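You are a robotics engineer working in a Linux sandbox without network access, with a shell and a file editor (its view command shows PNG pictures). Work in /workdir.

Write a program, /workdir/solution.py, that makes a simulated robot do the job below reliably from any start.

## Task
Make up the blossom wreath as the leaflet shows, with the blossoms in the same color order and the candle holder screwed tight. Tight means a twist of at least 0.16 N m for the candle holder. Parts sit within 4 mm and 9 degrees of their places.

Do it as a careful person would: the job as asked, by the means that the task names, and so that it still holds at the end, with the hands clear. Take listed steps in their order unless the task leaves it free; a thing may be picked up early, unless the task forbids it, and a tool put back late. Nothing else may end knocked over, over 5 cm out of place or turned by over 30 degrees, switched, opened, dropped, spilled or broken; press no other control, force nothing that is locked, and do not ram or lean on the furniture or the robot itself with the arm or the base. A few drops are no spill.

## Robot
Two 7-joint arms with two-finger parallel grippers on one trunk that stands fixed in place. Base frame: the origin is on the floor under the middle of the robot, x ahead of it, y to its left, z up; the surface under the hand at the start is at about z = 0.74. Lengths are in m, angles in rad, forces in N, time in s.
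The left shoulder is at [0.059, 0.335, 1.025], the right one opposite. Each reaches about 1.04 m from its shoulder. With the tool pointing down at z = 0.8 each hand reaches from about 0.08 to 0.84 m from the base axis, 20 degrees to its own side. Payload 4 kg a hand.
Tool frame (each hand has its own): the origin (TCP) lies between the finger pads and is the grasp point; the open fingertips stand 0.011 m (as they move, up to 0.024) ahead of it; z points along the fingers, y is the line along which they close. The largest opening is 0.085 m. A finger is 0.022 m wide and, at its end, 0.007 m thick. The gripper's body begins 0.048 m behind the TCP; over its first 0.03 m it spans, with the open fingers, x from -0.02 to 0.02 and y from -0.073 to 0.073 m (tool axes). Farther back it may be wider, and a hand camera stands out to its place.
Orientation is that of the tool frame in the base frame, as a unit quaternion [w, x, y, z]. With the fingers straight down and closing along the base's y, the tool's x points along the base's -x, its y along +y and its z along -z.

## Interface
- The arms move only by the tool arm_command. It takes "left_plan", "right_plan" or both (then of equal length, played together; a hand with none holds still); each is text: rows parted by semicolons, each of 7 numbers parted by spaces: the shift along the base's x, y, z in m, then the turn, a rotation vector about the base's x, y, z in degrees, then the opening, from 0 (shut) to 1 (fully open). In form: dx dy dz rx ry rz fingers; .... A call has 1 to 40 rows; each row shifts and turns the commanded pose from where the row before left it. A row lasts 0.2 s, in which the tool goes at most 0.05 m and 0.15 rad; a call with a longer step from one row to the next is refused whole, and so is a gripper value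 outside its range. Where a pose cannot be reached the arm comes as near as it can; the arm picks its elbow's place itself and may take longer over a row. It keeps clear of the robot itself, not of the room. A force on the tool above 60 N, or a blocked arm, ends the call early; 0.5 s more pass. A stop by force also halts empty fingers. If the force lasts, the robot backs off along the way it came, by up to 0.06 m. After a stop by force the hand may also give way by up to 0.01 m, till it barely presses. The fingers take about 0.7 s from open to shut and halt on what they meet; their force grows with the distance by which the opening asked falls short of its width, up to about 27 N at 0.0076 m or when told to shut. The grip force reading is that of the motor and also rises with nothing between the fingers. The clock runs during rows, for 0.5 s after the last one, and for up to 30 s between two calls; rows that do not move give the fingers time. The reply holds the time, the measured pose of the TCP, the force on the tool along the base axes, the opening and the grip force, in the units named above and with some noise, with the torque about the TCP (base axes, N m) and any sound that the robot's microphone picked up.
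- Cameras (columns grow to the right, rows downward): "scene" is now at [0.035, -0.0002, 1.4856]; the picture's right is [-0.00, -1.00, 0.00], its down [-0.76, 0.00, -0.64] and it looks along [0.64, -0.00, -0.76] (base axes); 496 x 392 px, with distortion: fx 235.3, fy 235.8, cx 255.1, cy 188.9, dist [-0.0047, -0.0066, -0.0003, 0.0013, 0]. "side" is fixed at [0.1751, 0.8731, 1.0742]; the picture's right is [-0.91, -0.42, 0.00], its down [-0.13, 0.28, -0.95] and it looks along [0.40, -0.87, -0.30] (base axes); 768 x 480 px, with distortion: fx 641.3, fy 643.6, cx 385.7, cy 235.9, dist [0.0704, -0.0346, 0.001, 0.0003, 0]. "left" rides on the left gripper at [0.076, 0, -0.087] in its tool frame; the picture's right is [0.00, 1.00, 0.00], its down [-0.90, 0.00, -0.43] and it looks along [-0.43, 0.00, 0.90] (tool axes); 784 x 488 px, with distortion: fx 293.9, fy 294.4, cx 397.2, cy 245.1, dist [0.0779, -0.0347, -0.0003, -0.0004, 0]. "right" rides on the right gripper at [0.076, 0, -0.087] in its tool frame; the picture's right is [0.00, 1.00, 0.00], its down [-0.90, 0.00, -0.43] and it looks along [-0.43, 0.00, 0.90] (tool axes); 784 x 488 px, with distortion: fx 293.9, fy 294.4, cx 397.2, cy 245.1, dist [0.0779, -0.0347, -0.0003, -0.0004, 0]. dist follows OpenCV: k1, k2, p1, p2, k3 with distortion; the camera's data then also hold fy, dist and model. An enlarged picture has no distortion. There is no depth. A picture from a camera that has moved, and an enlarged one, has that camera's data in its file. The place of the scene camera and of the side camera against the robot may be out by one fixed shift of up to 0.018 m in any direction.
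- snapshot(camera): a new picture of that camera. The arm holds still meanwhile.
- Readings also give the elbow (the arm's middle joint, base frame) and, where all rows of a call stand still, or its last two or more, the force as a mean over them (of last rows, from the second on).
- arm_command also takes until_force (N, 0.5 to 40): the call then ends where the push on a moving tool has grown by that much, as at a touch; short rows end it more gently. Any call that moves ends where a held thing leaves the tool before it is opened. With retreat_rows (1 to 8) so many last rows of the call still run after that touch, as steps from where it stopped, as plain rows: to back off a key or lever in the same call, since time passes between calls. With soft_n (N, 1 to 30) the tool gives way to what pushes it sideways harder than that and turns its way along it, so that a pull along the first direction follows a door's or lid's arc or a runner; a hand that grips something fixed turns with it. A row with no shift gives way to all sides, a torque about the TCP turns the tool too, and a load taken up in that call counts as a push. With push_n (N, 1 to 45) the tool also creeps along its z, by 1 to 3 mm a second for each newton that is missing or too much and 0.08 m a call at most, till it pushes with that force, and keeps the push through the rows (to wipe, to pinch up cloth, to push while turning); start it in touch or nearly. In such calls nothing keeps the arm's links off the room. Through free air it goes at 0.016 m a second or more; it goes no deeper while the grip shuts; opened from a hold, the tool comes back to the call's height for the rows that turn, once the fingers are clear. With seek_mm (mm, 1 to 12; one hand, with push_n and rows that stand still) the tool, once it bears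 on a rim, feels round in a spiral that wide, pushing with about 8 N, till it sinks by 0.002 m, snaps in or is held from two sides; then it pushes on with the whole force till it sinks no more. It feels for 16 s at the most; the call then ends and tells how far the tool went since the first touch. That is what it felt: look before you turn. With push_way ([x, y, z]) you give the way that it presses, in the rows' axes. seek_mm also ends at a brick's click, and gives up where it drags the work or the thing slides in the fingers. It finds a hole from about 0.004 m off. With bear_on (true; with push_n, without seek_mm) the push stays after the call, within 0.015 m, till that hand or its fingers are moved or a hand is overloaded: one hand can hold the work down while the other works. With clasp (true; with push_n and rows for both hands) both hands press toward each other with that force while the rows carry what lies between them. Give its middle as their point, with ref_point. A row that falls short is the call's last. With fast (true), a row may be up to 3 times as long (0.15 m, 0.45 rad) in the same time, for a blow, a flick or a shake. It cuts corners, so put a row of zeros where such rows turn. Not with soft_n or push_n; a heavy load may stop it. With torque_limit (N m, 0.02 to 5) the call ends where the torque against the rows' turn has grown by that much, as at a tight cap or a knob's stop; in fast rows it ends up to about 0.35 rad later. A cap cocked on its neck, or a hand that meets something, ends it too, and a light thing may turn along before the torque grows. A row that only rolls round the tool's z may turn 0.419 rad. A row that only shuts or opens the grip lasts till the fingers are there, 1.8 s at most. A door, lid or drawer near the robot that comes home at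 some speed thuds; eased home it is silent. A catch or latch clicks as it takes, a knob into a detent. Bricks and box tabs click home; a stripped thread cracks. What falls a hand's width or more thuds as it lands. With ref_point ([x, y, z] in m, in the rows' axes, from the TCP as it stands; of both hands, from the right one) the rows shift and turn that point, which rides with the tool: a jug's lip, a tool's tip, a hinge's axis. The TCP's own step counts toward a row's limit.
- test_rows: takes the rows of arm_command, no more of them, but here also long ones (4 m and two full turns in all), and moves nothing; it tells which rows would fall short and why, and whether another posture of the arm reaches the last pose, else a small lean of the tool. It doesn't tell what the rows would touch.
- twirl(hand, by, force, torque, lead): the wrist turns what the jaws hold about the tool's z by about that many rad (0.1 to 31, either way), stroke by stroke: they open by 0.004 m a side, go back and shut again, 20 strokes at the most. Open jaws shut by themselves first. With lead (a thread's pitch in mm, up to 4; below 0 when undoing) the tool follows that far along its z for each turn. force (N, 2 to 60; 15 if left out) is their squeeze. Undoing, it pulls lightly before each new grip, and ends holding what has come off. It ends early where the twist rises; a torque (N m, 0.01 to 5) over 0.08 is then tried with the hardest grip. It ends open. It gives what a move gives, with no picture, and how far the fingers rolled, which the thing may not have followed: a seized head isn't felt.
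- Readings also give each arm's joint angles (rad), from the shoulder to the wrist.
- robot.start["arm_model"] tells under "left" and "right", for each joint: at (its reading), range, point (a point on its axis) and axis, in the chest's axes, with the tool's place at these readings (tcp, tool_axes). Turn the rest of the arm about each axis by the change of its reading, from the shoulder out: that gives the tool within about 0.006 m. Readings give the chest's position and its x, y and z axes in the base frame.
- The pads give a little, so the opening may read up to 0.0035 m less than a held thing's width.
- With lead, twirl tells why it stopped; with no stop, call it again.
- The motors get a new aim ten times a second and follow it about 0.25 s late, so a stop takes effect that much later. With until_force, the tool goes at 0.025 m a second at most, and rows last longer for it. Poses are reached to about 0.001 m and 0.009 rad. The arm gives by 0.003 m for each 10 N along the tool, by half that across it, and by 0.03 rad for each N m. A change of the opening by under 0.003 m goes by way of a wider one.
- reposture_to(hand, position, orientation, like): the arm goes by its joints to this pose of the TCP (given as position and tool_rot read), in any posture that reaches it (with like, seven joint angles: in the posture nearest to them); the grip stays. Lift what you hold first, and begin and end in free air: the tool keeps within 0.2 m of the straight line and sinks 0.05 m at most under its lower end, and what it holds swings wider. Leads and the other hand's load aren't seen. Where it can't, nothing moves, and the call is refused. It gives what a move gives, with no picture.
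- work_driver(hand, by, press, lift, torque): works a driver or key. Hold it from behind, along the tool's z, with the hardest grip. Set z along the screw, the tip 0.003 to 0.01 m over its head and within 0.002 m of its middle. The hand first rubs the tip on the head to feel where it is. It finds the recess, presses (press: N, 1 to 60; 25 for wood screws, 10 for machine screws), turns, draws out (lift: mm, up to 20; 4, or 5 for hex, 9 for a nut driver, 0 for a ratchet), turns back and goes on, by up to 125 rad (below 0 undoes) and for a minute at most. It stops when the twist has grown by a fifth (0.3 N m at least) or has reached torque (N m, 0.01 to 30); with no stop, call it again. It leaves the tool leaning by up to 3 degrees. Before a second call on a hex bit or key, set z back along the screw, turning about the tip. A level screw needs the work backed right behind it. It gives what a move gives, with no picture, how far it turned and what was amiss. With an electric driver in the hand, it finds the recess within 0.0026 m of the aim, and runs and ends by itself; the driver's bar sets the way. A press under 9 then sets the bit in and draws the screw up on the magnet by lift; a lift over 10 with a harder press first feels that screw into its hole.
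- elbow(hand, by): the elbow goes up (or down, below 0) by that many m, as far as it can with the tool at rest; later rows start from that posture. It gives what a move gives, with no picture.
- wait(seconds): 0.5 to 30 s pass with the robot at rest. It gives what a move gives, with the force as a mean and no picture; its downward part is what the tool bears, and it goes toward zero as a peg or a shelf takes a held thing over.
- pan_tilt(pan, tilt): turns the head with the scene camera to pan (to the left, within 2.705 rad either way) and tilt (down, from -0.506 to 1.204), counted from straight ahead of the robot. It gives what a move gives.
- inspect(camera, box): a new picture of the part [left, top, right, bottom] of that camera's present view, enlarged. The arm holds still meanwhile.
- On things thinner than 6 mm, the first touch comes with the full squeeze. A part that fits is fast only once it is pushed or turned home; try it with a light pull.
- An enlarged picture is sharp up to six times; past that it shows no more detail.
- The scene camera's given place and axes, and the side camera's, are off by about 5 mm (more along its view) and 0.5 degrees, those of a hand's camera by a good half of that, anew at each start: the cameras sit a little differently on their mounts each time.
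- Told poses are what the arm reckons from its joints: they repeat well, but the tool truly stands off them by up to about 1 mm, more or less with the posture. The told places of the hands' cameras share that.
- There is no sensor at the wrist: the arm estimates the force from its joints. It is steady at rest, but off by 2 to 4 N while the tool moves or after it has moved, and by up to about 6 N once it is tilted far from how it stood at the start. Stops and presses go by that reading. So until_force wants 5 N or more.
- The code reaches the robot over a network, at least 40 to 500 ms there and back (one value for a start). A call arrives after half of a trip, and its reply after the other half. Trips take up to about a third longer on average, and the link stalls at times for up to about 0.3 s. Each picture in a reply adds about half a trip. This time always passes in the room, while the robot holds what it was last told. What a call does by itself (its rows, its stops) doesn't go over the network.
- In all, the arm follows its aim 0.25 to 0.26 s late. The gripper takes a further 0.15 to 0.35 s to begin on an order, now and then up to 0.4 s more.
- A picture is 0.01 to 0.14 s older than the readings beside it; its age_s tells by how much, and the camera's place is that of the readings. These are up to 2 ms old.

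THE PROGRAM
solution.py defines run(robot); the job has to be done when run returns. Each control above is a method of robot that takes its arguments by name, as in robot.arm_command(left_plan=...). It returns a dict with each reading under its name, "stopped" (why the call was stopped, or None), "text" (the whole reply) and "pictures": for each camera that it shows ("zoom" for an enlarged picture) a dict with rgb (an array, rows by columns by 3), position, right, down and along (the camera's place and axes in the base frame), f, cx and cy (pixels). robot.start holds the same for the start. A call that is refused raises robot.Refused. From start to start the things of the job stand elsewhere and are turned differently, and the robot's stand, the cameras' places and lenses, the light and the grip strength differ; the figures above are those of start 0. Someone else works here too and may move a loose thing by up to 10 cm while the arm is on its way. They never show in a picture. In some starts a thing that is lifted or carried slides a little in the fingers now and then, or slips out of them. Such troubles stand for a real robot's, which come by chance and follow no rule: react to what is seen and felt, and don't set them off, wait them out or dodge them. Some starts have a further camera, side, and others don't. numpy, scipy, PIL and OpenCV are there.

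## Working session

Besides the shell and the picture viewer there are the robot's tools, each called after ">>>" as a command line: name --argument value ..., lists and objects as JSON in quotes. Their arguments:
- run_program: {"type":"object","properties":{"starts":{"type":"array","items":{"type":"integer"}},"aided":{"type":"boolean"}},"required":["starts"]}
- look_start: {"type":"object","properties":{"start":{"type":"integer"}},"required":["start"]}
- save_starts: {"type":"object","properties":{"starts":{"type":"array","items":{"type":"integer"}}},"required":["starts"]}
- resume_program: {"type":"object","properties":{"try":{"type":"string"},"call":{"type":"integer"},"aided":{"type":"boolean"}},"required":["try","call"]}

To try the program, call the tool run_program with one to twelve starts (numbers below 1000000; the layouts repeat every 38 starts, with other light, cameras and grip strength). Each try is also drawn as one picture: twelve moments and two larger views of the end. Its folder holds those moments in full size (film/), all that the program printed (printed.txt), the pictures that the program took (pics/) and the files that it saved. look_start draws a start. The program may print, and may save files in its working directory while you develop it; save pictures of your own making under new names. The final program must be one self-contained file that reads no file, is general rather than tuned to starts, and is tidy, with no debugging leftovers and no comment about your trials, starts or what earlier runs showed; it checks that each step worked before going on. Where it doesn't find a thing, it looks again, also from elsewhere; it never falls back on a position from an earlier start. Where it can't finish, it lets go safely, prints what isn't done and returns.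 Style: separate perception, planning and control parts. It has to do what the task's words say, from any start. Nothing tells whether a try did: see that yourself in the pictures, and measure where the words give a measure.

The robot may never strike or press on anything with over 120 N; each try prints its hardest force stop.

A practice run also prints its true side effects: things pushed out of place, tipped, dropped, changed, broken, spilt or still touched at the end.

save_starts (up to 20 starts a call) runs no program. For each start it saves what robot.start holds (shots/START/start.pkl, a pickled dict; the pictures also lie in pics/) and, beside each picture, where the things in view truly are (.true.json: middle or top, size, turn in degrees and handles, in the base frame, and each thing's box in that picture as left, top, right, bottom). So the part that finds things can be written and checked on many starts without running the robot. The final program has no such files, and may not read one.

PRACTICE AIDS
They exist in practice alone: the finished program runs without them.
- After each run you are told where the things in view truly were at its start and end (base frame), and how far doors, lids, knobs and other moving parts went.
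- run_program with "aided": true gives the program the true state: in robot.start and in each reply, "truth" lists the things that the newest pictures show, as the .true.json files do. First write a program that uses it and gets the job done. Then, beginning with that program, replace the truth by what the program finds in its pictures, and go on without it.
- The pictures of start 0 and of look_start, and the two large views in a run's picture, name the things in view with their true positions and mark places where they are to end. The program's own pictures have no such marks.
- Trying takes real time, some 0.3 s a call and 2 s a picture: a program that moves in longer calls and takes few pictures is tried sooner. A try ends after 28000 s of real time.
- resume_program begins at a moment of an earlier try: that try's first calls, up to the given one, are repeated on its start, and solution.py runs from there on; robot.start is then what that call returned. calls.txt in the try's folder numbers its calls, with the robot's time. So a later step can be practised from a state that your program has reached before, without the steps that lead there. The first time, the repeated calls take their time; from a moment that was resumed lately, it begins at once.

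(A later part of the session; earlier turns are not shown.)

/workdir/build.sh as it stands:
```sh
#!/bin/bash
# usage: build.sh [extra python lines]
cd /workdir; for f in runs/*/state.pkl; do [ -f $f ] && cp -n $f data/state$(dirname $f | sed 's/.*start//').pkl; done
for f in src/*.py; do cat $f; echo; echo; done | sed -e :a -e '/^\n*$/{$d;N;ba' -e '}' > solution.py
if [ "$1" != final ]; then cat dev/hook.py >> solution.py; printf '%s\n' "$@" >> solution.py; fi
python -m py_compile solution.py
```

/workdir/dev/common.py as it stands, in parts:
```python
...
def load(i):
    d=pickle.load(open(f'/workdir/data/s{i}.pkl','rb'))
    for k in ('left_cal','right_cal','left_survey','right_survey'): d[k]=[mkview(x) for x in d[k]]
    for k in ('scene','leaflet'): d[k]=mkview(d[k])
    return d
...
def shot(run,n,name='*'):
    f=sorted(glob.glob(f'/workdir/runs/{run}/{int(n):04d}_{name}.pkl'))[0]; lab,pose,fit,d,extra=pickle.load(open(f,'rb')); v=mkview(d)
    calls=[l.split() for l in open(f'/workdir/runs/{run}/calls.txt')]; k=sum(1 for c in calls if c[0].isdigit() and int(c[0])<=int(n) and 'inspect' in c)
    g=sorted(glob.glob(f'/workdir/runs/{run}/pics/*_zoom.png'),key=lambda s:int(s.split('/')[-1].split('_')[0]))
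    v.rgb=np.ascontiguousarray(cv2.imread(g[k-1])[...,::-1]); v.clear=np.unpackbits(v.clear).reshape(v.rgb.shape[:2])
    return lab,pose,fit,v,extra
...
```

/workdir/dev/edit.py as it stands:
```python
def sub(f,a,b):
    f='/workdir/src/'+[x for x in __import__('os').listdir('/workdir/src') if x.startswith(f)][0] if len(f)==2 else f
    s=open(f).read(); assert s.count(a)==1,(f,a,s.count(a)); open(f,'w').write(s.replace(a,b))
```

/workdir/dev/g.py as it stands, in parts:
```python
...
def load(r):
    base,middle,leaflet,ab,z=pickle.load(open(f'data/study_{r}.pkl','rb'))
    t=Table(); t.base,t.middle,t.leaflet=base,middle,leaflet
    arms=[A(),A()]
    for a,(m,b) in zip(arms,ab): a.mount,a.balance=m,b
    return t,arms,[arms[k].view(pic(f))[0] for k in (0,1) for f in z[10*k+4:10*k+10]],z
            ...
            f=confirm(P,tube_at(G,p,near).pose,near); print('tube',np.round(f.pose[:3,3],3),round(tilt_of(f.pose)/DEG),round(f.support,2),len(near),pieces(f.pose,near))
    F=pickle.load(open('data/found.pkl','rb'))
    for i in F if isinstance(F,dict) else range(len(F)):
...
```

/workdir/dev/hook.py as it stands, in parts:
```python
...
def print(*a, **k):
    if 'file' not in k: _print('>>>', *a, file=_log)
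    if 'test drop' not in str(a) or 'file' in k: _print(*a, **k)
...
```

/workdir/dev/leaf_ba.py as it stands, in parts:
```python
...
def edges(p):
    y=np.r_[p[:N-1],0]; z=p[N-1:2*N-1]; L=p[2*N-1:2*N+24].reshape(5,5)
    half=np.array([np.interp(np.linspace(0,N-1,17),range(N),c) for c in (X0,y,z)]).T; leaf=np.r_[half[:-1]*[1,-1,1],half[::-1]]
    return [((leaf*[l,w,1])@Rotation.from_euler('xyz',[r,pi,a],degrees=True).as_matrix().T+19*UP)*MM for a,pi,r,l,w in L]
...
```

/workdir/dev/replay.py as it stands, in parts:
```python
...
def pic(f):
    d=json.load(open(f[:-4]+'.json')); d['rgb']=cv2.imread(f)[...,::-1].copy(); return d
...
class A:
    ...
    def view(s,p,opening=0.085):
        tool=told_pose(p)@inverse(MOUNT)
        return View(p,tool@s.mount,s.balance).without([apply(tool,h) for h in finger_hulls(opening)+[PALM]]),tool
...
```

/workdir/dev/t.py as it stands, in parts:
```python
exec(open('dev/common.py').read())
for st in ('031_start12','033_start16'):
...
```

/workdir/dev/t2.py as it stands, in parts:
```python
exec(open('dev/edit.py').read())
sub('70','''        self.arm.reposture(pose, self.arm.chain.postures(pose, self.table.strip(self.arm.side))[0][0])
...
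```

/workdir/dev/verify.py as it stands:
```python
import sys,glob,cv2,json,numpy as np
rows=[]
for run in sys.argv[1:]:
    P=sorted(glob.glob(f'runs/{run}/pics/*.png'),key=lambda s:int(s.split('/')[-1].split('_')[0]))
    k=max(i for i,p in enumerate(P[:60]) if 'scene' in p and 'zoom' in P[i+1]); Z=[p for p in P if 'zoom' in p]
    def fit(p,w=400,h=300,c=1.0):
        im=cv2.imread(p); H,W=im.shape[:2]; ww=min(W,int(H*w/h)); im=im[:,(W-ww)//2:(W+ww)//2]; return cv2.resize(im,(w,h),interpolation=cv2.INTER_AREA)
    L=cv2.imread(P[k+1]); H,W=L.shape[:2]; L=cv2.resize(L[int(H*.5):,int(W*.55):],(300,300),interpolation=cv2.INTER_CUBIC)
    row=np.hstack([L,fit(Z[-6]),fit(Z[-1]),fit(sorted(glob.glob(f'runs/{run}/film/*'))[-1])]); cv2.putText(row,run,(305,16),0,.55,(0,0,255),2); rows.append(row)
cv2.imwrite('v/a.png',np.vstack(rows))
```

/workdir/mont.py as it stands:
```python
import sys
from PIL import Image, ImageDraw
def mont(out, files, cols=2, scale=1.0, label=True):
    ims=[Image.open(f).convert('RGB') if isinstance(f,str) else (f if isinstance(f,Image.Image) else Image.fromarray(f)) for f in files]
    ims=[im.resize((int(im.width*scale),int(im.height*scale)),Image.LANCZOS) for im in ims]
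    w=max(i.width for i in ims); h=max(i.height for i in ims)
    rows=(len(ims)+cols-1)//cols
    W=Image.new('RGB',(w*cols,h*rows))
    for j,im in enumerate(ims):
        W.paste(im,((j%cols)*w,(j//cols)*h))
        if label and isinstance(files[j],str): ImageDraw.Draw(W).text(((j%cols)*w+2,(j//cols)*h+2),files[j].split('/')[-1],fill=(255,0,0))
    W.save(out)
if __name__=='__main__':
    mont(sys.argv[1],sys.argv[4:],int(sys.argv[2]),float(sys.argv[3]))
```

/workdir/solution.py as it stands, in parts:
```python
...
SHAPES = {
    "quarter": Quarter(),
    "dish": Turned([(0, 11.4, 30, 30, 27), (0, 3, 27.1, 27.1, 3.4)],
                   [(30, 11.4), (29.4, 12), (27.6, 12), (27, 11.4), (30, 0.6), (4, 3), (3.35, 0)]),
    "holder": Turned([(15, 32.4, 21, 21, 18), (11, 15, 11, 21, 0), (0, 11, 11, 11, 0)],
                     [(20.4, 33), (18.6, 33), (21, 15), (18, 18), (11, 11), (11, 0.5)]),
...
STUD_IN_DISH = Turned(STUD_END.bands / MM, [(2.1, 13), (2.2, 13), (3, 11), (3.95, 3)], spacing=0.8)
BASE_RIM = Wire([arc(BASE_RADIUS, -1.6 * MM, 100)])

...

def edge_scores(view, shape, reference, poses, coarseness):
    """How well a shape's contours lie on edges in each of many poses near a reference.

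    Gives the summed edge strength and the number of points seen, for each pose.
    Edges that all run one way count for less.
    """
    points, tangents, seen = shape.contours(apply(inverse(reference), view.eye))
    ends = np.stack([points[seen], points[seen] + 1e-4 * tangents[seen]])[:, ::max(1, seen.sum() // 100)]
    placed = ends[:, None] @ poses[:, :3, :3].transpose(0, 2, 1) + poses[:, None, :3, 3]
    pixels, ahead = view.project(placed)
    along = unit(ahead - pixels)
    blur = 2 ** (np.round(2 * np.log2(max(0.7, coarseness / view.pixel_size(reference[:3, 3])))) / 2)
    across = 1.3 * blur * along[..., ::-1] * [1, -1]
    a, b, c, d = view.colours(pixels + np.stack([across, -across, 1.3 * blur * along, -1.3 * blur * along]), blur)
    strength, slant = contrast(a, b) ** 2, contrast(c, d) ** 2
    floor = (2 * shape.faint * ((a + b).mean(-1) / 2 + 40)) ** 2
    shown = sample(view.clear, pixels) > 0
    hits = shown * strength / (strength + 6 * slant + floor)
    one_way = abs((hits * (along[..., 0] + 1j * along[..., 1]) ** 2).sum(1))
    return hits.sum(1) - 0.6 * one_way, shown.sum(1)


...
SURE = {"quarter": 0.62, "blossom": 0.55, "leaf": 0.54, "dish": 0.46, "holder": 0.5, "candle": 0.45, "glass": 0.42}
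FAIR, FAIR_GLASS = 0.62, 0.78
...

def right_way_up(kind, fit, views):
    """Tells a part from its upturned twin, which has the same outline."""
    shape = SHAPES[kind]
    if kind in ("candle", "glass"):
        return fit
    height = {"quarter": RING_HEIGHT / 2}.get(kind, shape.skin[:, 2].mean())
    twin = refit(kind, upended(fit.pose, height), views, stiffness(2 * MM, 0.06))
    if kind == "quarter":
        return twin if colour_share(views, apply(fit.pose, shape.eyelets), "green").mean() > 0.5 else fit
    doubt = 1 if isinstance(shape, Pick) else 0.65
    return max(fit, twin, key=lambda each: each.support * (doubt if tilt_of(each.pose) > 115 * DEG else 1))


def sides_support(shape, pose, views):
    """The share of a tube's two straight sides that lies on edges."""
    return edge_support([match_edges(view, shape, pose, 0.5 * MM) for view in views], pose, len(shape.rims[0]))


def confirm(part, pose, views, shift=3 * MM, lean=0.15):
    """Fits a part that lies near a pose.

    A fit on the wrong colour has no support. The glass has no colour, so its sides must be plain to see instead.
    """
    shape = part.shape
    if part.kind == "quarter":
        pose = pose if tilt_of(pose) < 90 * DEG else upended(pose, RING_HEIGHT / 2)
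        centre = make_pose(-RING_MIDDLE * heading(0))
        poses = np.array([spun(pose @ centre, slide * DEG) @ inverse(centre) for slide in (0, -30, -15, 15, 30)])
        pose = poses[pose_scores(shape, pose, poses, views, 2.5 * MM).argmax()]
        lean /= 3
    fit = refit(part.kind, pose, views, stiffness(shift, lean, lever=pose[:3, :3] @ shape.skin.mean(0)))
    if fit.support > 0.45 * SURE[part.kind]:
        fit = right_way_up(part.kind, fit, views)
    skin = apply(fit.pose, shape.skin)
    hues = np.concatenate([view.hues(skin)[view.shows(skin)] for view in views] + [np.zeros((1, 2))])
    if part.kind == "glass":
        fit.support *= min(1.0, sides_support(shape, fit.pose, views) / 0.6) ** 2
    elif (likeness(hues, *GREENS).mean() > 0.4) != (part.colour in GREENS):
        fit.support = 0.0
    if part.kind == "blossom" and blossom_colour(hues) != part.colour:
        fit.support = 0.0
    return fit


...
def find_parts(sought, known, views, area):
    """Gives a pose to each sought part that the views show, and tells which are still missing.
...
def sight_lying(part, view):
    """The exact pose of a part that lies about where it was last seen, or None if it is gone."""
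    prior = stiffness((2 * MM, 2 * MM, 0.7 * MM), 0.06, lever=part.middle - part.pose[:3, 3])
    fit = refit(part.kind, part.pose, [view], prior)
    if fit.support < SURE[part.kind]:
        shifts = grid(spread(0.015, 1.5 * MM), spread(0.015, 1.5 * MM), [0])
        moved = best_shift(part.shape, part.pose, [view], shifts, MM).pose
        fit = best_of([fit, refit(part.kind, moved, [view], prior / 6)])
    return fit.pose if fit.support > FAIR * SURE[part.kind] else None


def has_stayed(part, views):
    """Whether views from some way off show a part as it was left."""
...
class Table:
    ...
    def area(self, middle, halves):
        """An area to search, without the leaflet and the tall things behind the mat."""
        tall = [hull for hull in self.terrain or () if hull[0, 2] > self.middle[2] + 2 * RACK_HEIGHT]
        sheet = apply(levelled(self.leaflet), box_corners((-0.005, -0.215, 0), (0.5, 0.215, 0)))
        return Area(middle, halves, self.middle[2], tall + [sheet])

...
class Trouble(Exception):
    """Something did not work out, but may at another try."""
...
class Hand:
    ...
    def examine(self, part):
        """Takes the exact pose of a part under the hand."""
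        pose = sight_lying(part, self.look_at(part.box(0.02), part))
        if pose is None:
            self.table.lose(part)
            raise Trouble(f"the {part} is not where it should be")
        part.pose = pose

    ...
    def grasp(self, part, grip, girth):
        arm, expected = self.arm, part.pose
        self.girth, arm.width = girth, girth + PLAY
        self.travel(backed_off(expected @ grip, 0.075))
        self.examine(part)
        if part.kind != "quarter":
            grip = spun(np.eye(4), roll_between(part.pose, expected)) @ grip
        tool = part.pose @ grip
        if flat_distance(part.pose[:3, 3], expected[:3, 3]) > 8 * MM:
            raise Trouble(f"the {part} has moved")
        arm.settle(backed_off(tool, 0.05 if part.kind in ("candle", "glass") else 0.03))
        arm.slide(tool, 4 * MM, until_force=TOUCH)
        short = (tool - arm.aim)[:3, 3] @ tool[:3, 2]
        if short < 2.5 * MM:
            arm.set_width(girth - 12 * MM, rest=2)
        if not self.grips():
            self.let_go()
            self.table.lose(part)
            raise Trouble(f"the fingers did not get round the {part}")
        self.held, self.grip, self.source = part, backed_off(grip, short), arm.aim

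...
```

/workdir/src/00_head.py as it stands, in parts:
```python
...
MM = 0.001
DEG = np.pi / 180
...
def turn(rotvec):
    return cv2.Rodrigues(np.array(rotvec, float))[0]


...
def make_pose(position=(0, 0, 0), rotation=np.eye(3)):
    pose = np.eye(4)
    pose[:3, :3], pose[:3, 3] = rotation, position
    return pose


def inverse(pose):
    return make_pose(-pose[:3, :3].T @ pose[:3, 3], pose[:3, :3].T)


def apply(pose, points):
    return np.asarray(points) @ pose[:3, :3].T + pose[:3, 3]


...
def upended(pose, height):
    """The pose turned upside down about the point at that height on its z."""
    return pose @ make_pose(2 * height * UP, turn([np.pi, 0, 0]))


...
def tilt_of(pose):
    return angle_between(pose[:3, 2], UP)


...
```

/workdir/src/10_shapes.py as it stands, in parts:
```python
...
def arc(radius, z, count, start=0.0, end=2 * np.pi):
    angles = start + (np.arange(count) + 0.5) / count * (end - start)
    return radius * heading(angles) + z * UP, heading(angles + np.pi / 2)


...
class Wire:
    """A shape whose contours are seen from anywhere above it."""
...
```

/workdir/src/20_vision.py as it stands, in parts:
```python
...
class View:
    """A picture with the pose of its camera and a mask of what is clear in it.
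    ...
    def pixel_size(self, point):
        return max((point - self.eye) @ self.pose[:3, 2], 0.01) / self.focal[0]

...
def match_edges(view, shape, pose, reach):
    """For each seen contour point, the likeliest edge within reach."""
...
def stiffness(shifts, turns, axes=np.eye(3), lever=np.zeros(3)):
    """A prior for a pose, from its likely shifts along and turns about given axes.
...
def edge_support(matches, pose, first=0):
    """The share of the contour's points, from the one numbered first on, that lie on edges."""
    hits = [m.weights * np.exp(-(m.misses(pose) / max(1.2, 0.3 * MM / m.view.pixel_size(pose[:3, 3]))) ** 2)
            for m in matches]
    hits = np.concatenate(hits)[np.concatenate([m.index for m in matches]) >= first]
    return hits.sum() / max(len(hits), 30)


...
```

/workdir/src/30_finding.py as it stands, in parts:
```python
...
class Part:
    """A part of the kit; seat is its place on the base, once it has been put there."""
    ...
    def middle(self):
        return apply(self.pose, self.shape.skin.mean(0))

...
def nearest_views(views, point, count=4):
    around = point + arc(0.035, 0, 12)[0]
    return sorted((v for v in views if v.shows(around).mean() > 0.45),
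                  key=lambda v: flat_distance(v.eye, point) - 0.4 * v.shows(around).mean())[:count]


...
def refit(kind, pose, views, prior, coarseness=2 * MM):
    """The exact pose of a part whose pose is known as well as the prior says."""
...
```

View /workdir/v/a.png

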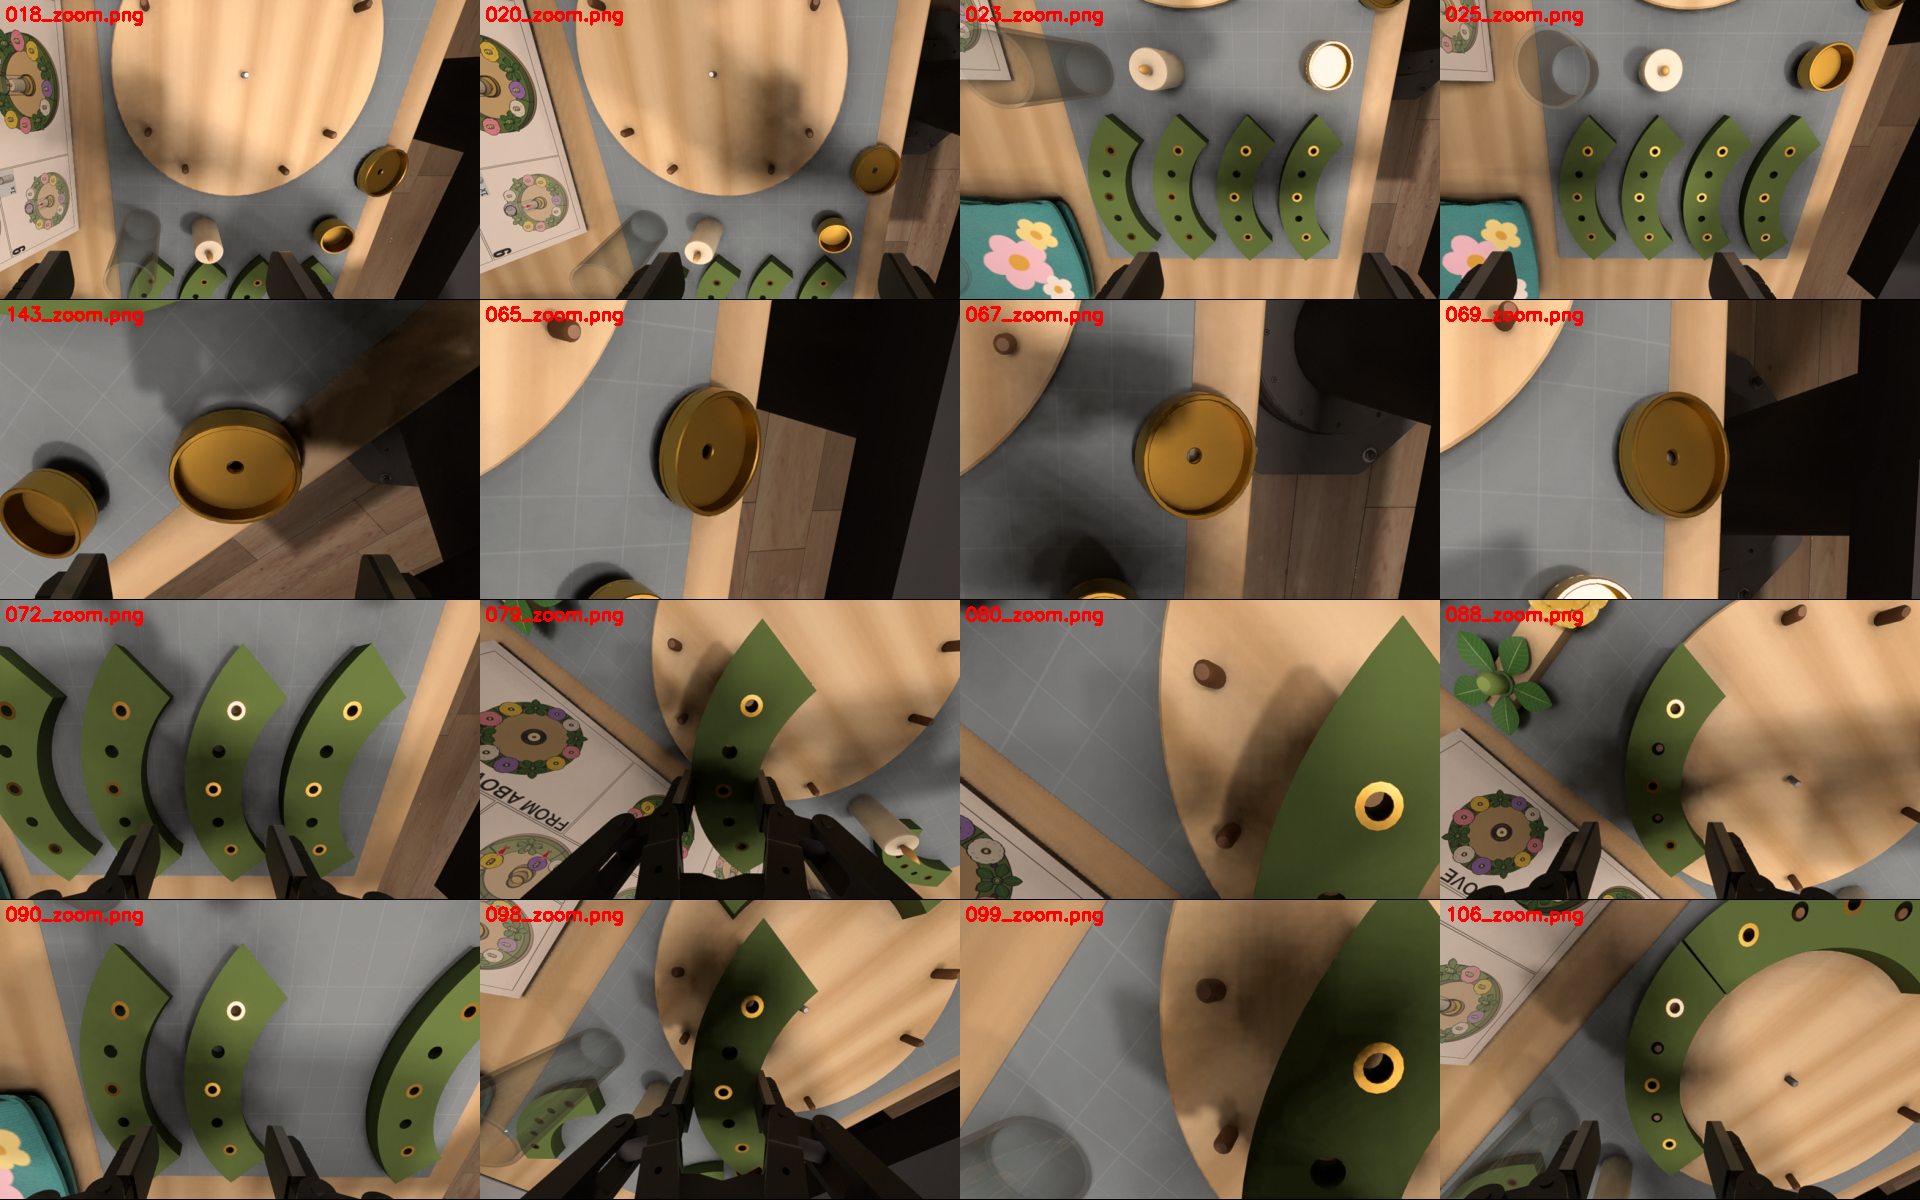

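```bash
cd /workdir && export OMP_NUM_THREADS=1; cat > /tmp/m.py <<'E'
def ring(r,z,pose,views):
    W=Wire([arc(r*MM,z*MM,60)]); return round(float(edge_support([match_edges(v,W,pose,0.5*MM) for v in views],pose)),2)
def meas(pose,views):
    if apply(inverse(pose),views[0].eye)[2]<0: pose=upended(pose,6*MM)
    return dict(wall=[ring(r,z,pose,views) for r,z in((27.6,12),(27,11.4),(27,3))],low=[ring(r,z,pose,views) for r,z in((4,3),(3.35,2.4))],high=[ring(r,z,pose,views) for r,z in((4,12),(3.35,12))])
E
cat > /tmp/a.py <<'E'
exec(open('dev/common.py').read()); exec(open('/tmp/m.py').read())
F=pickle.load(open('data/found.pkl','rb'))
for i in range(20):
    f=[f for f in F[i] if f[0]=='dish'][0]
    if f[2] is None: continue
    d=load(i); p=Part(*f[:3]); print(i,round(tilt_of(p.pose)/DEG),meas(p.pose,nearest_views(d['left_survey']+d['right_survey'],p.middle)),flush=True)
for f in sorted(glob.glob('runs/0[23]*/0*sight_[lh]*.pkl'))[::-1]:
    try:
        lab=pickle.load(open(f,'rb'))[0]
        if 'dish' not in lab: continue
        _,run,n=f.split('/'); lab,pose,fit,v,_=shot(run,n[:4],n[5:-4]); P=getattr(fit,'pose',fit); P=P[0] if isinstance(P,tuple) else P
        print(run,n,round(tilt_of(P)/DEG),meas(P,[v]),flush=True)
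    except Exception as e: print(f,repr(e)[:60])
E
cat > /tmp/b.py <<'E'
import sys; sys.path.insert(0,'dev')
from g import *
exec(open('/tmp/m.py').read())
t,arms,views,z=load('038_start28')
V=lambda a,*ns:[arms[a].view(pic(f'runs/038_start28/pics/{n:03d}_zoom.png'))[0] for n in ns]
P0=make_pose([0.328,0.054,0.747],turn([0,-15*DEG,0]))
for tag,vs in (('survey',nearest_views(views,P0[:3,3])),('round',V(0,65,67,69)),('close',V(0,143))):
    for P in (P0,upended(P0,6*MM)):
        f=refit('dish',P,vs,stiffness((2*MM,2*MM,.7*MM),0.06)); print(tag,round(f.support,2),meas(f.pose,vs))
P0=t.base
for a,ns in ((1,(177,)),(0,(188,)),(0,(196,)),(0,(205,)),(0,(214,)),(0,(222,)),(0,(188,205,214))):
    vs=V(a,*ns)
    for P in (P0,upended(P0,6*MM)):
        f=refit('dish',P,vs,stiffness((2*MM,2*MM,.7*MM),0.06)); print('upturned',ns,round(f.support,2),meas(f.pose,vs))
    sm=[]
    for v in vs:
        s=v.pixel_size(P0[:3,3])/0.00068; w=View(dict(rgb=cv2.GaussianBlur(cv2.resize(v.rgb,None,fx=s,fy=s,interpolation=cv2.INTER_AREA),(0,0),0.5),f=v.focal[0]*s,cx=(v.middle[0]+.5)*s,cy=(v.middle[1]+.5)*s),v.pose); sm.append(w)
    f=refit('dish',f.pose,sm,stiffness((2*MM,2*MM,.7*MM),0.06)); print('   small',round(f.support,2),meas(f.pose,sm))
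E
timeout 25 python /tmp/b.py > /tmp/b.txt 2>&1 & timeout 20 python /tmp/a.py | head -90; wait; cat /tmp/b.txt; ls runs/033_start15 | head -20
```

```text
0 1 {'wall': [0.5, 0.43, 0.49], 'low': [0.78, 0.71], 'high': [0.05, 0.07]}
1 11 {'wall': [0.4, 0.44, 0.36], 'low': [0.57, 0.68], 'high': [0.05, 0.05]}
2 1 {'wall': [0.4, 0.47, 0.42], 'low': [0.67, 0.74], 'high': [0.05, 0.04]}
3 13 {'wall': [0.27, 0.31, 0.33], 'low': [0.5, 0.7], 'high': [0.06, 0.07]}
4 1 {'wall': [0.47, 0.44, 0.43], 'low': [0.72, 0.6], 'high': [0.05, 0.06]}
5 13 {'wall': [0.32, 0.4, 0.33], 'low': [0.57, 0.69], 'high': [0.07, 0.07]}
6 1 {'wall': [0.44, 0.43, 0.44], 'low': [0.71, 0.62], 'high': [0.03, 0.04]}
7 1 {'wall': [0.5, 0.5, 0.51], 'low': [0.79, 0.69], 'high': [0.04, 0.05]}
8 0 {'wall': [0.54, 0.51, 0.51], 'low': [0.73, 0.57], 'high': [0.05, 0.06]}
9 14 {'wall': [0.35, 0.32, 0.27], 'low': [0.49, 0.67], 'high': [0.03, 0.04]}
10 1 {'wall': [0.48, 0.46, 0.49], 'low': [0.67, 0.68], 'high': [0.06, 0.07]}
11 1 {'wall': [0.34, 0.37, 0.42], 'low': [0.62, 0.79], 'high': [0.05, 0.06]}
12 13 {'wall': [0.38, 0.4, 0.32], 'low': [0.48, 0.6], 'high': [0.06, 0.07]}
13 1 {'wall': [0.55, 0.45, 0.54], 'low': [0.83, 0.63], 'high': [0.07, 0.07]}
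14 1 {'wall': [0.51, 0.41, 0.38], 'low': [0.81, 0.65], 'high': [0.07, 0.06]}
15 1 {'wall': [0.38, 0.42, 0.45], 'low': [0.68, 0.67], 'high': [0.03, 0.04]}
16 1 {'wall': [0.45, 0.37, 0.44], 'low': [0.74, 0.62], 'high': [0.05, 0.06]}
17 1 {'wall': [0.5, 0.45, 0.47], 'low': [0.83, 0.68], 'high': [0.04, 0.06]}
18 1 {'wall': [0.43, 0.42, 0.48], 'low': [0.81, 0.68], 'high': [0.04, 0.04]}
19 1 {'wall': [0.45, 0.43, 0.44], 'low': [0.76, 0.74], 'high': [0.04, 0.06]}
survey 0.56 {'wall': [0.31, 0.41, 0.3], 'low': [0.45, 0.65], 'high': [0.05, 0.04]}
survey 0.74 {'wall': [0.29, 0.39, 0.3], 'low': [0.46, 0.66], 'high': [0.05, 0.04]}
round 0.58 {'wall': [0.48, 0.44, 0.3], 'low': [0.59, 0.38], 'high': [0.04, 0.01]}
round 0.65 {'wall': [0.46, 0.44, 0.25], 'low': [0.59, 0.41], 'high': [0.04, 0.01]}
close 0.62 {'wall': [0.5, 0.63, 0.11], 'low': [0.93, 0.32], 'high': [0.07, 0.02]}
close 0.6 {'wall': [0.4, 0.59, 0.12], 'low': [0.88, 0.36], 'high': [0.07, 0.03]}
upturned (177,) 0.32 {'wall': [0.14, 0.03, 0.1], 'low': [0.06, 0.04], 'high': [0.21, 0.16]}
upturned (177,) 0.77 {'wall': [0.03, 0.03, 0.09], 'low': [0.04, 0.04], 'high': [0.42, 0.35]}
   small 0.75 {'wall': [0.2, 0.08, 0.17], 'low': [0.04, 0.03], 'high': [0.44, 0.47]}
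upturned (188,) 0.39 {'wall': [0.01, 0.01, 0.01], 'low': [0.16, 0.38], 'high': [0.81, 0.07]}
upturned (188,) 0.81 {'wall': [0.01, 0.01, 0.01], 'low': [0.16, 0.38], 'high': [0.3, 0.28]}
   small 0.89 {'wall': [0.06, 0.01, 0.01], 'low': [0.3, 0.49], 'high': [0.53, 0.57]}
upturned (196,) 0.37 {'wall': [0.02, 0.02, 0.02], 'low': [0.36, 0.69], 'high': [0.51, 0.5]}
upturned (196,) 0.79 {'wall': [0.01, 0.02, 0.02], 'low': [0.27, 0.58], 'high': [0.32, 0.23]}
   small 0.86 {'wall': [0.03, 0.02, 0.04], 'low': [0.45, 0.44], 'high': [0.49, 0.39]}
upturned (205,) 0.33 {'wall': [0.03, 0.02, 0.05], 'low': [0.18, 0.06], 'high': [0.34, 0.4]}
upturned (205,) 0.72 {'wall': [0.02, 0.02, 0.04], 'low': [0.13, 0.05], 'high': [0.46, 0.33]}
   small 0.8 {'wall': [0.08, 0.05, 0.08], 'low': [0.19, 0.1], 'high': [0.51, 0.53]}
upturned (214,) 0.36 {'wall': [0.15, 0.05, 0.09], 'low': [0.06, 0.05], 'high': [0.27, 0.41]}
upturned (214,) 0.82 {'wall': [0.04, 0.04, 0.04], 'low': [0.06, 0.05], 'high': [0.3, 0.58]}
   small 0.79 {'wall': [0.13, 0.1, 0.15], 'low': [0.19, 0.1], 'high': [0.5, 0.56]}
upturned (222,) 0.38 {'wall': [0.02, 0.01, 0.02], 'low': [0.09, 0.05], 'high': [0.45, 0.29]}
upturned (222,) 0.68 {'wall': [0.02, 0.01, 0.02], 'low': [0.06, 0.04], 'high': [0.42, 0.37]}
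   small 0.87 {'wall': [0.01, 0.03, 0.05], 'low': [0.2, 0.19], 'high': [0.75, 0.47]}
upturned (188, 205, 214) 0.32 {'wall': [0.02, 0.02, 0.03], 'low': [0.12, 0.17], 'high': [0.48, 0.35]}
upturned (188, 205, 214) 0.72 {'wall': [0.03, 0.03, 0.03], 'low': [0.09, 0.16], 'high': [0.4, 0.33]}
   small 0.74 {'wall': [0.07, 0.04, 0.08], 'low': [0.25, 0.25], 'high': [0.57, 0.53]}
0048_find.pkl
0050_lying.jpg
0050_lying.pkl
0056_held.jpg
0056_held.pkl
0057_fixed.jpg
0057_fixed.pkl
0063_lying.jpg
0063_lying.pkl
0065_lying.jpg
0065_lying.pkl
0071_held.jpg
0071_held.pkl
0072_fixed.jpg
0072_fixed.pkl
0078_lying.jpg
0078_lying.pkl
0080_lying.jpg
0080_lying.pkl
0091_find.pkl
```

```bash
cd /workdir && export OMP_NUM_THREADS=1; python - <<'E'
exec(open('dev/edit.py').read())
sub('10','''BASE_RIM = Wire(''','''# What tells the dish's faces apart: the top of its inner wall, and the mouth of the hole in its underside.
DISH_WALL, DISH_MOUTH = Wire([arc(27 * MM, 11.4 * MM, 60)]), Wire([arc(3.35 * MM, 0, 30), arc(4 * MM, 0, 30)])
BASE_RIM = Wire(''')
sub('30','''def sides_support(shape, pose, views):
    """The share of a tube's two straight sides that lies on edges."""
    return edge_support([match_edges(view, shape, pose, 0.5 * MM) for view in views], pose, len(shape.rims[0]))


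''','')
sub('20','''def edge_scores(''','''def support_of(shape, pose, views, first=0):
    """The support that a shape has as it lies."""
    return edge_support([match_edges(view, shape, pose, 0.5 * MM) for view in views], pose, first)


def edge_scores(''')
sub('30','''        fit.support *= min(1.0, sides_support(shape, fit.pose, views) / 0.6) ** 2
''','''        sides = support_of(shape, fit.pose, views, first=len(shape.rims[0]))
        fit.support *= min(1.0, sides / 0.6) ** 2
''')
sub('30','''def right_way_up(kind, fit, views):''','''def with_face_matched(fit, views):
    """A dish's fit, upended if the views show the other face of it."""
    shape = SHAPES["dish"]
    twin = upended(fit.pose, shape.height / 2)
    flat, hollow = sorted([fit.pose, twin], key=lambda pose: apply(inverse(pose), views[0].eye)[2])
    walled = support_of(DISH_WALL, hollow, views) >= min(0.18, support_of(DISH_MOUTH, flat, views))
    return fit if walled == (hollow is fit.pose) else refit("dish", twin, views, stiffness(MM, 0.03))


def right_way_up(kind, fit, views):''')
sub('30','''    return max(fit, twin, key=lambda each: each.support * (doubt if tilt_of(each.pose) > 115 * DEG else 1))
''','''    fit = max(fit, twin, key=lambda each: each.support * (doubt if tilt_of(each.pose) > 115 * DEG else 1))
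    return with_face_matched(fit, views) if kind == "dish" else fit
''')
sub('30','''    shape = SHAPES["dish"]
    twin = upended(fit.pose, shape.height / 2)
''','''    twin = upended(fit.pose, DISH_HEIGHT / 2)
''')
sub('10','''# What tells the dish's faces''','''DISH_HEIGHT = 12 * MM
# What tells the dish's faces''')
sub('38','''    return fit.pose if fit.support > FAIR * SURE[part.kind] else None


def has_stayed''','''    if part.kind == "dish":
        fit = with_face_matched(fit, [view])
    return fit.pose if fit.support > FAIR * SURE[part.kind] else None


def has_stayed''')
sub('70','''        self.examine(part)
        if part.kind != "quarter":''','''        self.examine(part)
        if tilt_of(inverse(expected) @ part.pose) > 90 * DEG:
            raise Trouble(f"the {part} is the other way up")
        if part.kind != "quarter":''')
E
./build.sh final; awk 'length>120' solution.py
cat > /tmp/a.py <<'E'
exec(open('dev/common.py').read())
for f in sorted(glob.glob('runs/0[23]*/0*_lying.pkl'))[::-1]:
    try:
        lab=pickle.load(open(f,'rb'))[0]
        if 'dish' not in lab: continue
        _,run,n=f.split('/'); lab,pose,fit,v,_=shot(run,n[:4],n[5:-4]); p=Part('dish','brass',pose); P=sight_lying(p,v)
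        print(run,n,round(tilt_of(pose)/DEG),None if P is None else (round(tilt_of(P)/DEG),'%.2f %.2f'%(support_of(DISH_WALL,P,[v]),support_of(DISH_MOUTH,upended(P,6*MM),[v]))),flush=True)
    except Exception as e: print(f,repr(e)[:60])
E
cat > /tmp/b.py <<'E'
import sys; sys.path.insert(0,'dev')
from g import *
t,arms,views,z=load('038_start28')
V=lambda a,*ns:[arms[a].view(pic(f'runs/038_start28/pics/{n:03d}_zoom.png'))[0] for n in ns]
sh=lambda tag,P:print(tag,None if P is None else (np.round(P[:3,3],4),round(tilt_of(P)/DEG)),flush=True)
P0=make_pose([0.328,0.054,0.747],turn([0,-15*DEG,0]))
for tag,Q,v in (('upright',P0,V(0,143)),('upturned',t.base,V(1,177))):
    for P in (Q,upended(Q,6*MM)): sh(tag,sight_lying(Part('dish','brass',P),v[0]))
h=Part('holder','brass',make_pose([0.375,0.133,0.748]))
p=Part('dish','brass'); find_parts([p],[h],V(0,65,67,69),t.area(P0[:3,3],(0.07,0.07))); sh('round',p.pose)
p=Part('dish','brass'); find_parts([p],[h],views,t.area(t.middle,(0.3,0.56))); sh('survey',p.pose)
for r in '037_start24 037_start25 037_start26 037_start27 036_start20 036_start22 038_start29'.split():
    t,arms,views,z=load(r); p=Part('dish','brass'); find_parts([p],[],views[:6],t.area(t.middle+[0,0.2,0],(0.3,0.3))); sh(r,p.pose)
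E
timeout 50 python /tmp/b.py > /tmp/b.txt 2>&1 & timeout 50 python /tmp/a.py | head -90; wait; cat /tmp/b.txt
```

```text
035_start16 0075_lying.pkl 0 (1, '0.41 0.36')
035_start16 0062_lying.pkl 1 (1, '0.35 0.22')
035_start16 0043_lying.pkl 1 (0, '0.52 0.05')
034_start16 0076_lying.pkl 0 (0, '0.55 0.11')
034_start16 0063_lying.pkl 1 (0, '0.82 0.05')
034_start12 0076_lying.pkl 0 (0, '0.63 0.14')
034_start12 0063_lying.pkl 13 (13, '0.62 0.02')
033_start19 0123_lying.pkl 0 (0, '0.55 0.09')
033_start19 0110_lying.pkl 1 (0, '0.77 0.06')
033_start18 0130_lying.pkl 0 (0, '0.53 0.12')
033_start18 0117_lying.pkl 1 (0, '0.63 0.04')
033_start17 0123_lying.pkl 0 (0, '0.32 0.23')
033_start17 0110_lying.pkl 1 (1, '0.33 0.16')
033_start16 0123_lying.pkl 0 (0, '0.50 0.17')
033_start16 0110_lying.pkl 1 (0, '0.81 0.05')
033_start15 0136_lying.pkl 0 (0, '0.39 0.09')
033_start15 0123_lying.pkl 1 (0, '0.29 0.01')
032_start9 0016_lying.pkl 0 (0, '0.63 0.19')
032_start9 0003_lying.pkl 14 (15, '0.51 0.02')
032_start7 0016_lying.pkl 0 (1, '0.64 0.08')
032_start7 0003_lying.pkl 1 (1, '0.58 0.03')
032_start14 0016_lying.pkl 0 (0, '0.72 0.19')
032_start14 0003_lying.pkl 1 (0, '0.65 0.05')
032_start11 0016_lying.pkl 0 (1, '0.55 0.10')
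032_start11 0003_lying.pkl 2 (1, '0.35 0.04')
031_start9 0129_lying.pkl 0 (0, '0.28 0.37')
031_start9 0116_lying.pkl 14 (15, '0.37 0.29')
031_start7 0123_lying.pkl 0 (0, '0.38 0.15')
031_start7 0110_lying.pkl 1 (0, '0.44 0.02')
031_start12 0129_lying.pkl 0 (0, '0.55 0.18')
031_start12 0116_lying.pkl 13 (13, '0.65 0.04')
031_start11 0123_lying.pkl 0 (1, '0.42 0.07')
031_start11 0110_lying.pkl 2 (1, '0.32 0.01')
030_start8 0211_lying.pkl 0 (0, '0.32 0.10')
030_start8 0196_lying.pkl 86 (89, '0.72 0.04')
030_start8 0182_lying.pkl 175 (179, '0.07 0.01')
030_start8 0163_lying.pkl 89 (86, '0.12 0.02')
030_start8 0149_lying.pkl 0 (1, '0.72 0.03')
030_start2 0211_lying.pkl 0 (1, '0.35 0.07')
030_start2 0196_lying.pkl 90 (88, '0.63 0.01')
030_start2 0182_lying.pkl 177 (177, '0.16 0.07')
030_start2 0163_lying.pkl 90 (89, '0.14 0.04')
030_start2 0149_lying.pkl 0 (1, '0.42 0.03')
029_start8 0128_lying.pkl 0 (4, '0.60 0.04')
029_start8 0107_lying.pkl 0 (0, '0.73 0.05')
028_start2 0082_lying.pkl 0 None
028_start2 0066_lying.pkl 0 (1, '0.44 0.02')
027_start2 0108_lying.pkl 0 (0, '0.39 0.12')
027_start2 0095_lying.pkl 16 (0, '0.45 0.06')
027_start2 0079_lying.pkl 0 (1, '0.52 0.03')
026_start3 0268_lying.pkl 0 (1, '0.72 0.08')
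026_start3 0255_lying.pkl 8 (12, '0.43 0.02')
026_start3 0230_lying.pkl 14 (14, '0.34 0.05')
025_start8 0136_lying.pkl 0 (0, '0.65 0.15')
025_start8 0123_lying.pkl 0 (0, '0.68 0.04')
025_start3 0121_lying.pkl 0 (2, '0.60 0.15')
025_start3 0108_lying.pkl 13 (14, '0.29 0.06')
025_start14 0120_lying.pkl 0 (0, '0.50 0.20')
025_start14 0107_lying.pkl 1 (0, '0.67 0.09')
025_start13 0120_lying.pkl 0 (0, '0.70 0.11')
025_start13 0107_lying.pkl 1 (0, '0.85 0.06')
025_start10 0120_lying.pkl 0 (0, '0.35 0.09')
025_start10 0107_lying.pkl 1 (0, '0.43 0.01')
024_start3 0150_lying.pkl 0 (1, '0.69 0.16')
024_start3 0137_lying.pkl 9 (14, '0.29 0.06')
024_start2 0135_lying.pkl 0 (1, '0.50 0.10')
024_start2 0122_lying.pkl 0 (0, '0.48 0.03')
024_start0 0120_lying.pkl 0 (0, '0.58 0.12')
024_start0 0107_lying.pkl 0 (0, '0.55 0.04')
021_start5 0122_lying.pkl 0 (0, '0.76 0.13')
021_start5 0109_lying.pkl 10 (14, '0.50 0.02')
021_start4 0120_lying.pkl 0 (0, '0.56 0.15')
021_start4 0107_lying.pkl 2 (0, '0.34 0.02')
021_start2 0120_lying.pkl 0 (1, '0.51 0.17')
021_start2 0107_lying.pkl 2 (1, '0.43 0.03')
021_start1 0120_lying.pkl 0 (1, '0.78 0.23')
021_start1 0107_lying.pkl 9 (12, '0.79 0.04')
021_start0 0120_lying.pkl 0 (1, '0.56 0.13')
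021_start0 0107_lying.pkl 2 (0, '0.44 0.04')
upright (array([0.3289, 0.0537, 0.7476]), 15)
upright (array([0.3289, 0.0537, 0.7476]), 15)
upturned (array([ 0.5115, -0.0503,  0.7719]), 176)
upturned (array([ 0.5115, -0.0504,  0.7725]), 177)
round (array([0.3285, 0.0541, 0.7478]), 15)
```

```bash
cd /workdir && cp solution.py data/final_v4.py
```

```text
(no output)
```

>>> run_program --starts '[28]'

```text
start 28: the program ran to its end; ended at 1011 s after 394 calls; force stops 0; side effects: none; picture: runs/039_start28/film.png
truly, at the start (base frame, m): wreath base middle [0.51, -0.051, 0.764], turned -90.0 degrees; ring quarter middle [0.385, 0.274, 0.757], turned 0.0 degrees; ring quarter middle [0.461, 0.274, 0.757], turned 0.0 degrees; ring quarter middle [0.537, 0.274, 0.757], turned 0.0 degrees; ring quarter middle [0.613, 0.274, 0.757], turned 0.0 degrees; blossom pick middle [0.375, -0.256, 0.772], turned -90.0 degrees; leaf pick middle [0.376, -0.344, 0.769], turned -61.0 degrees; blossom pick middle [0.533, -0.509, 0.762], turned 118.0 degrees; blossom pick middle [0.645, -0.438, 0.77], turned 162.0 degrees; leaf pick middle [0.458, -0.255, 0.769], turned 26.0 degrees; blossom pick middle [0.535, -0.256, 0.772], turned 55.0 degrees; blossom pick middle [0.534, -0.341, 0.772], turned 84.0 degrees; leaf pick middle [0.614, -0.253, 0.769], turned 113.0 degrees; blossom pick middle [0.331, -0.463, 0.77], turned -53.0 degrees; blossom pick middle [0.534, -0.426, 0.772], turned 171.0 degrees; leaf pick middle [0.611, -0.342, 0.769], turned -160.0 degrees
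truly, at the end (base frame, m): wreath base middle [0.511, -0.051, 0.764], turned -90.0 degrees; ring quarter middle [0.44, 0.019, 0.771], turned 135.0 degrees; ring quarter middle [0.582, 0.019, 0.771], turned 45.0 degrees; ring quarter middle [0.582, -0.122, 0.771], turned -45.0 degrees; ring quarter middle [0.44, -0.122, 0.771], turned -135.0 degrees; blossom pick middle [0.541, -0.161, 0.786], turned -75.0 degrees; leaf pick middle [0.596, -0.132, 0.783], turned 5.0 degrees; blossom pick middle [0.401, -0.022, 0.786], turned -158.0 degrees; blossom pick middle [0.401, -0.081, 0.786], turned -135.0 degrees; leaf pick middle [0.433, -0.13, 0.783], turned 49.0 degrees; blossom pick middle [0.541, 0.059, 0.786], turned 86.0 degrees; blossom pick middle [0.481, 0.058, 0.786], turned 134.0 degrees; leaf pick middle [0.589, 0.031, 0.783], turned 153.0 degrees; blossom pick middle [0.62, -0.08, 0.786], turned 60.0 degrees; blossom pick middle [0.621, -0.021, 0.786], turned -134.0 degrees; leaf pick middle [0.43, 0.026, 0.783], turned -115.0 degrees
Trying to seat the brass dish: the brass dish does not sit right
The wreath is made up.
```

```bash
cd /workdir; python dev/verify.py 039_start28
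```

```text
(no output)
```

View /workdir/v/a.png

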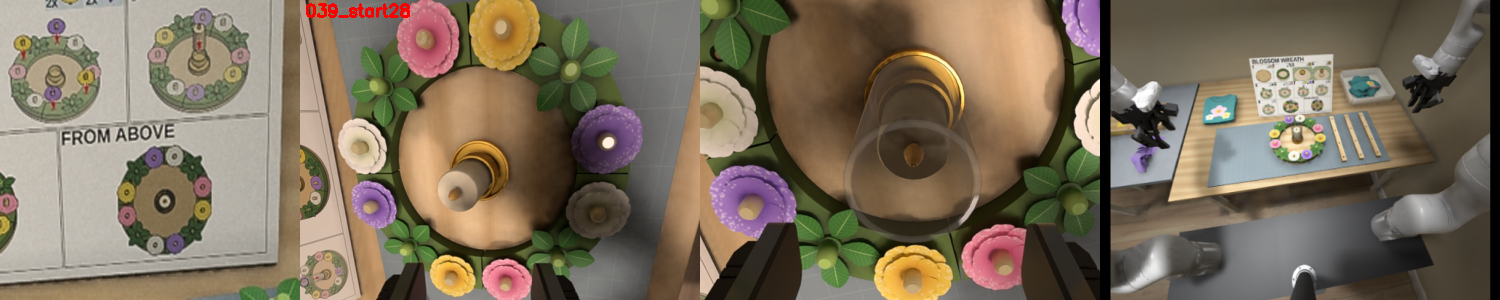

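```bash
cd /workdir && cmp solution.py runs/039_start28/solution.py && echo same; grep -nE "open\(|pickle|truth|imwrite" solution.py; python - <<'E'
import cv2,glob,numpy as np
z=sorted(glob.glob('runs/039_start28/pics/*_zoom.png'))
ims=[]
for f in z[39:55]:
    im=cv2.imread(f); h,w=im.shape[:2]; s=min(400/w,250/h); c=np.zeros((250,400,3),np.uint8); r=cv2.resize(im,None,fx=s,fy=s,interpolation=cv2.INTER_AREA); c[:r.shape[0],:r.shape[1]]=r[:250,:400]
    cv2.putText(c,f.split('/')[-1],(5,20),0,.6,(0,0,255),2); ims.append(c)
cv2.imwrite('v/a.png',np.vstack([np.hstack(ims[i:i+4]) for i in (0,4,8,12)]))
E
```

```text
same
```

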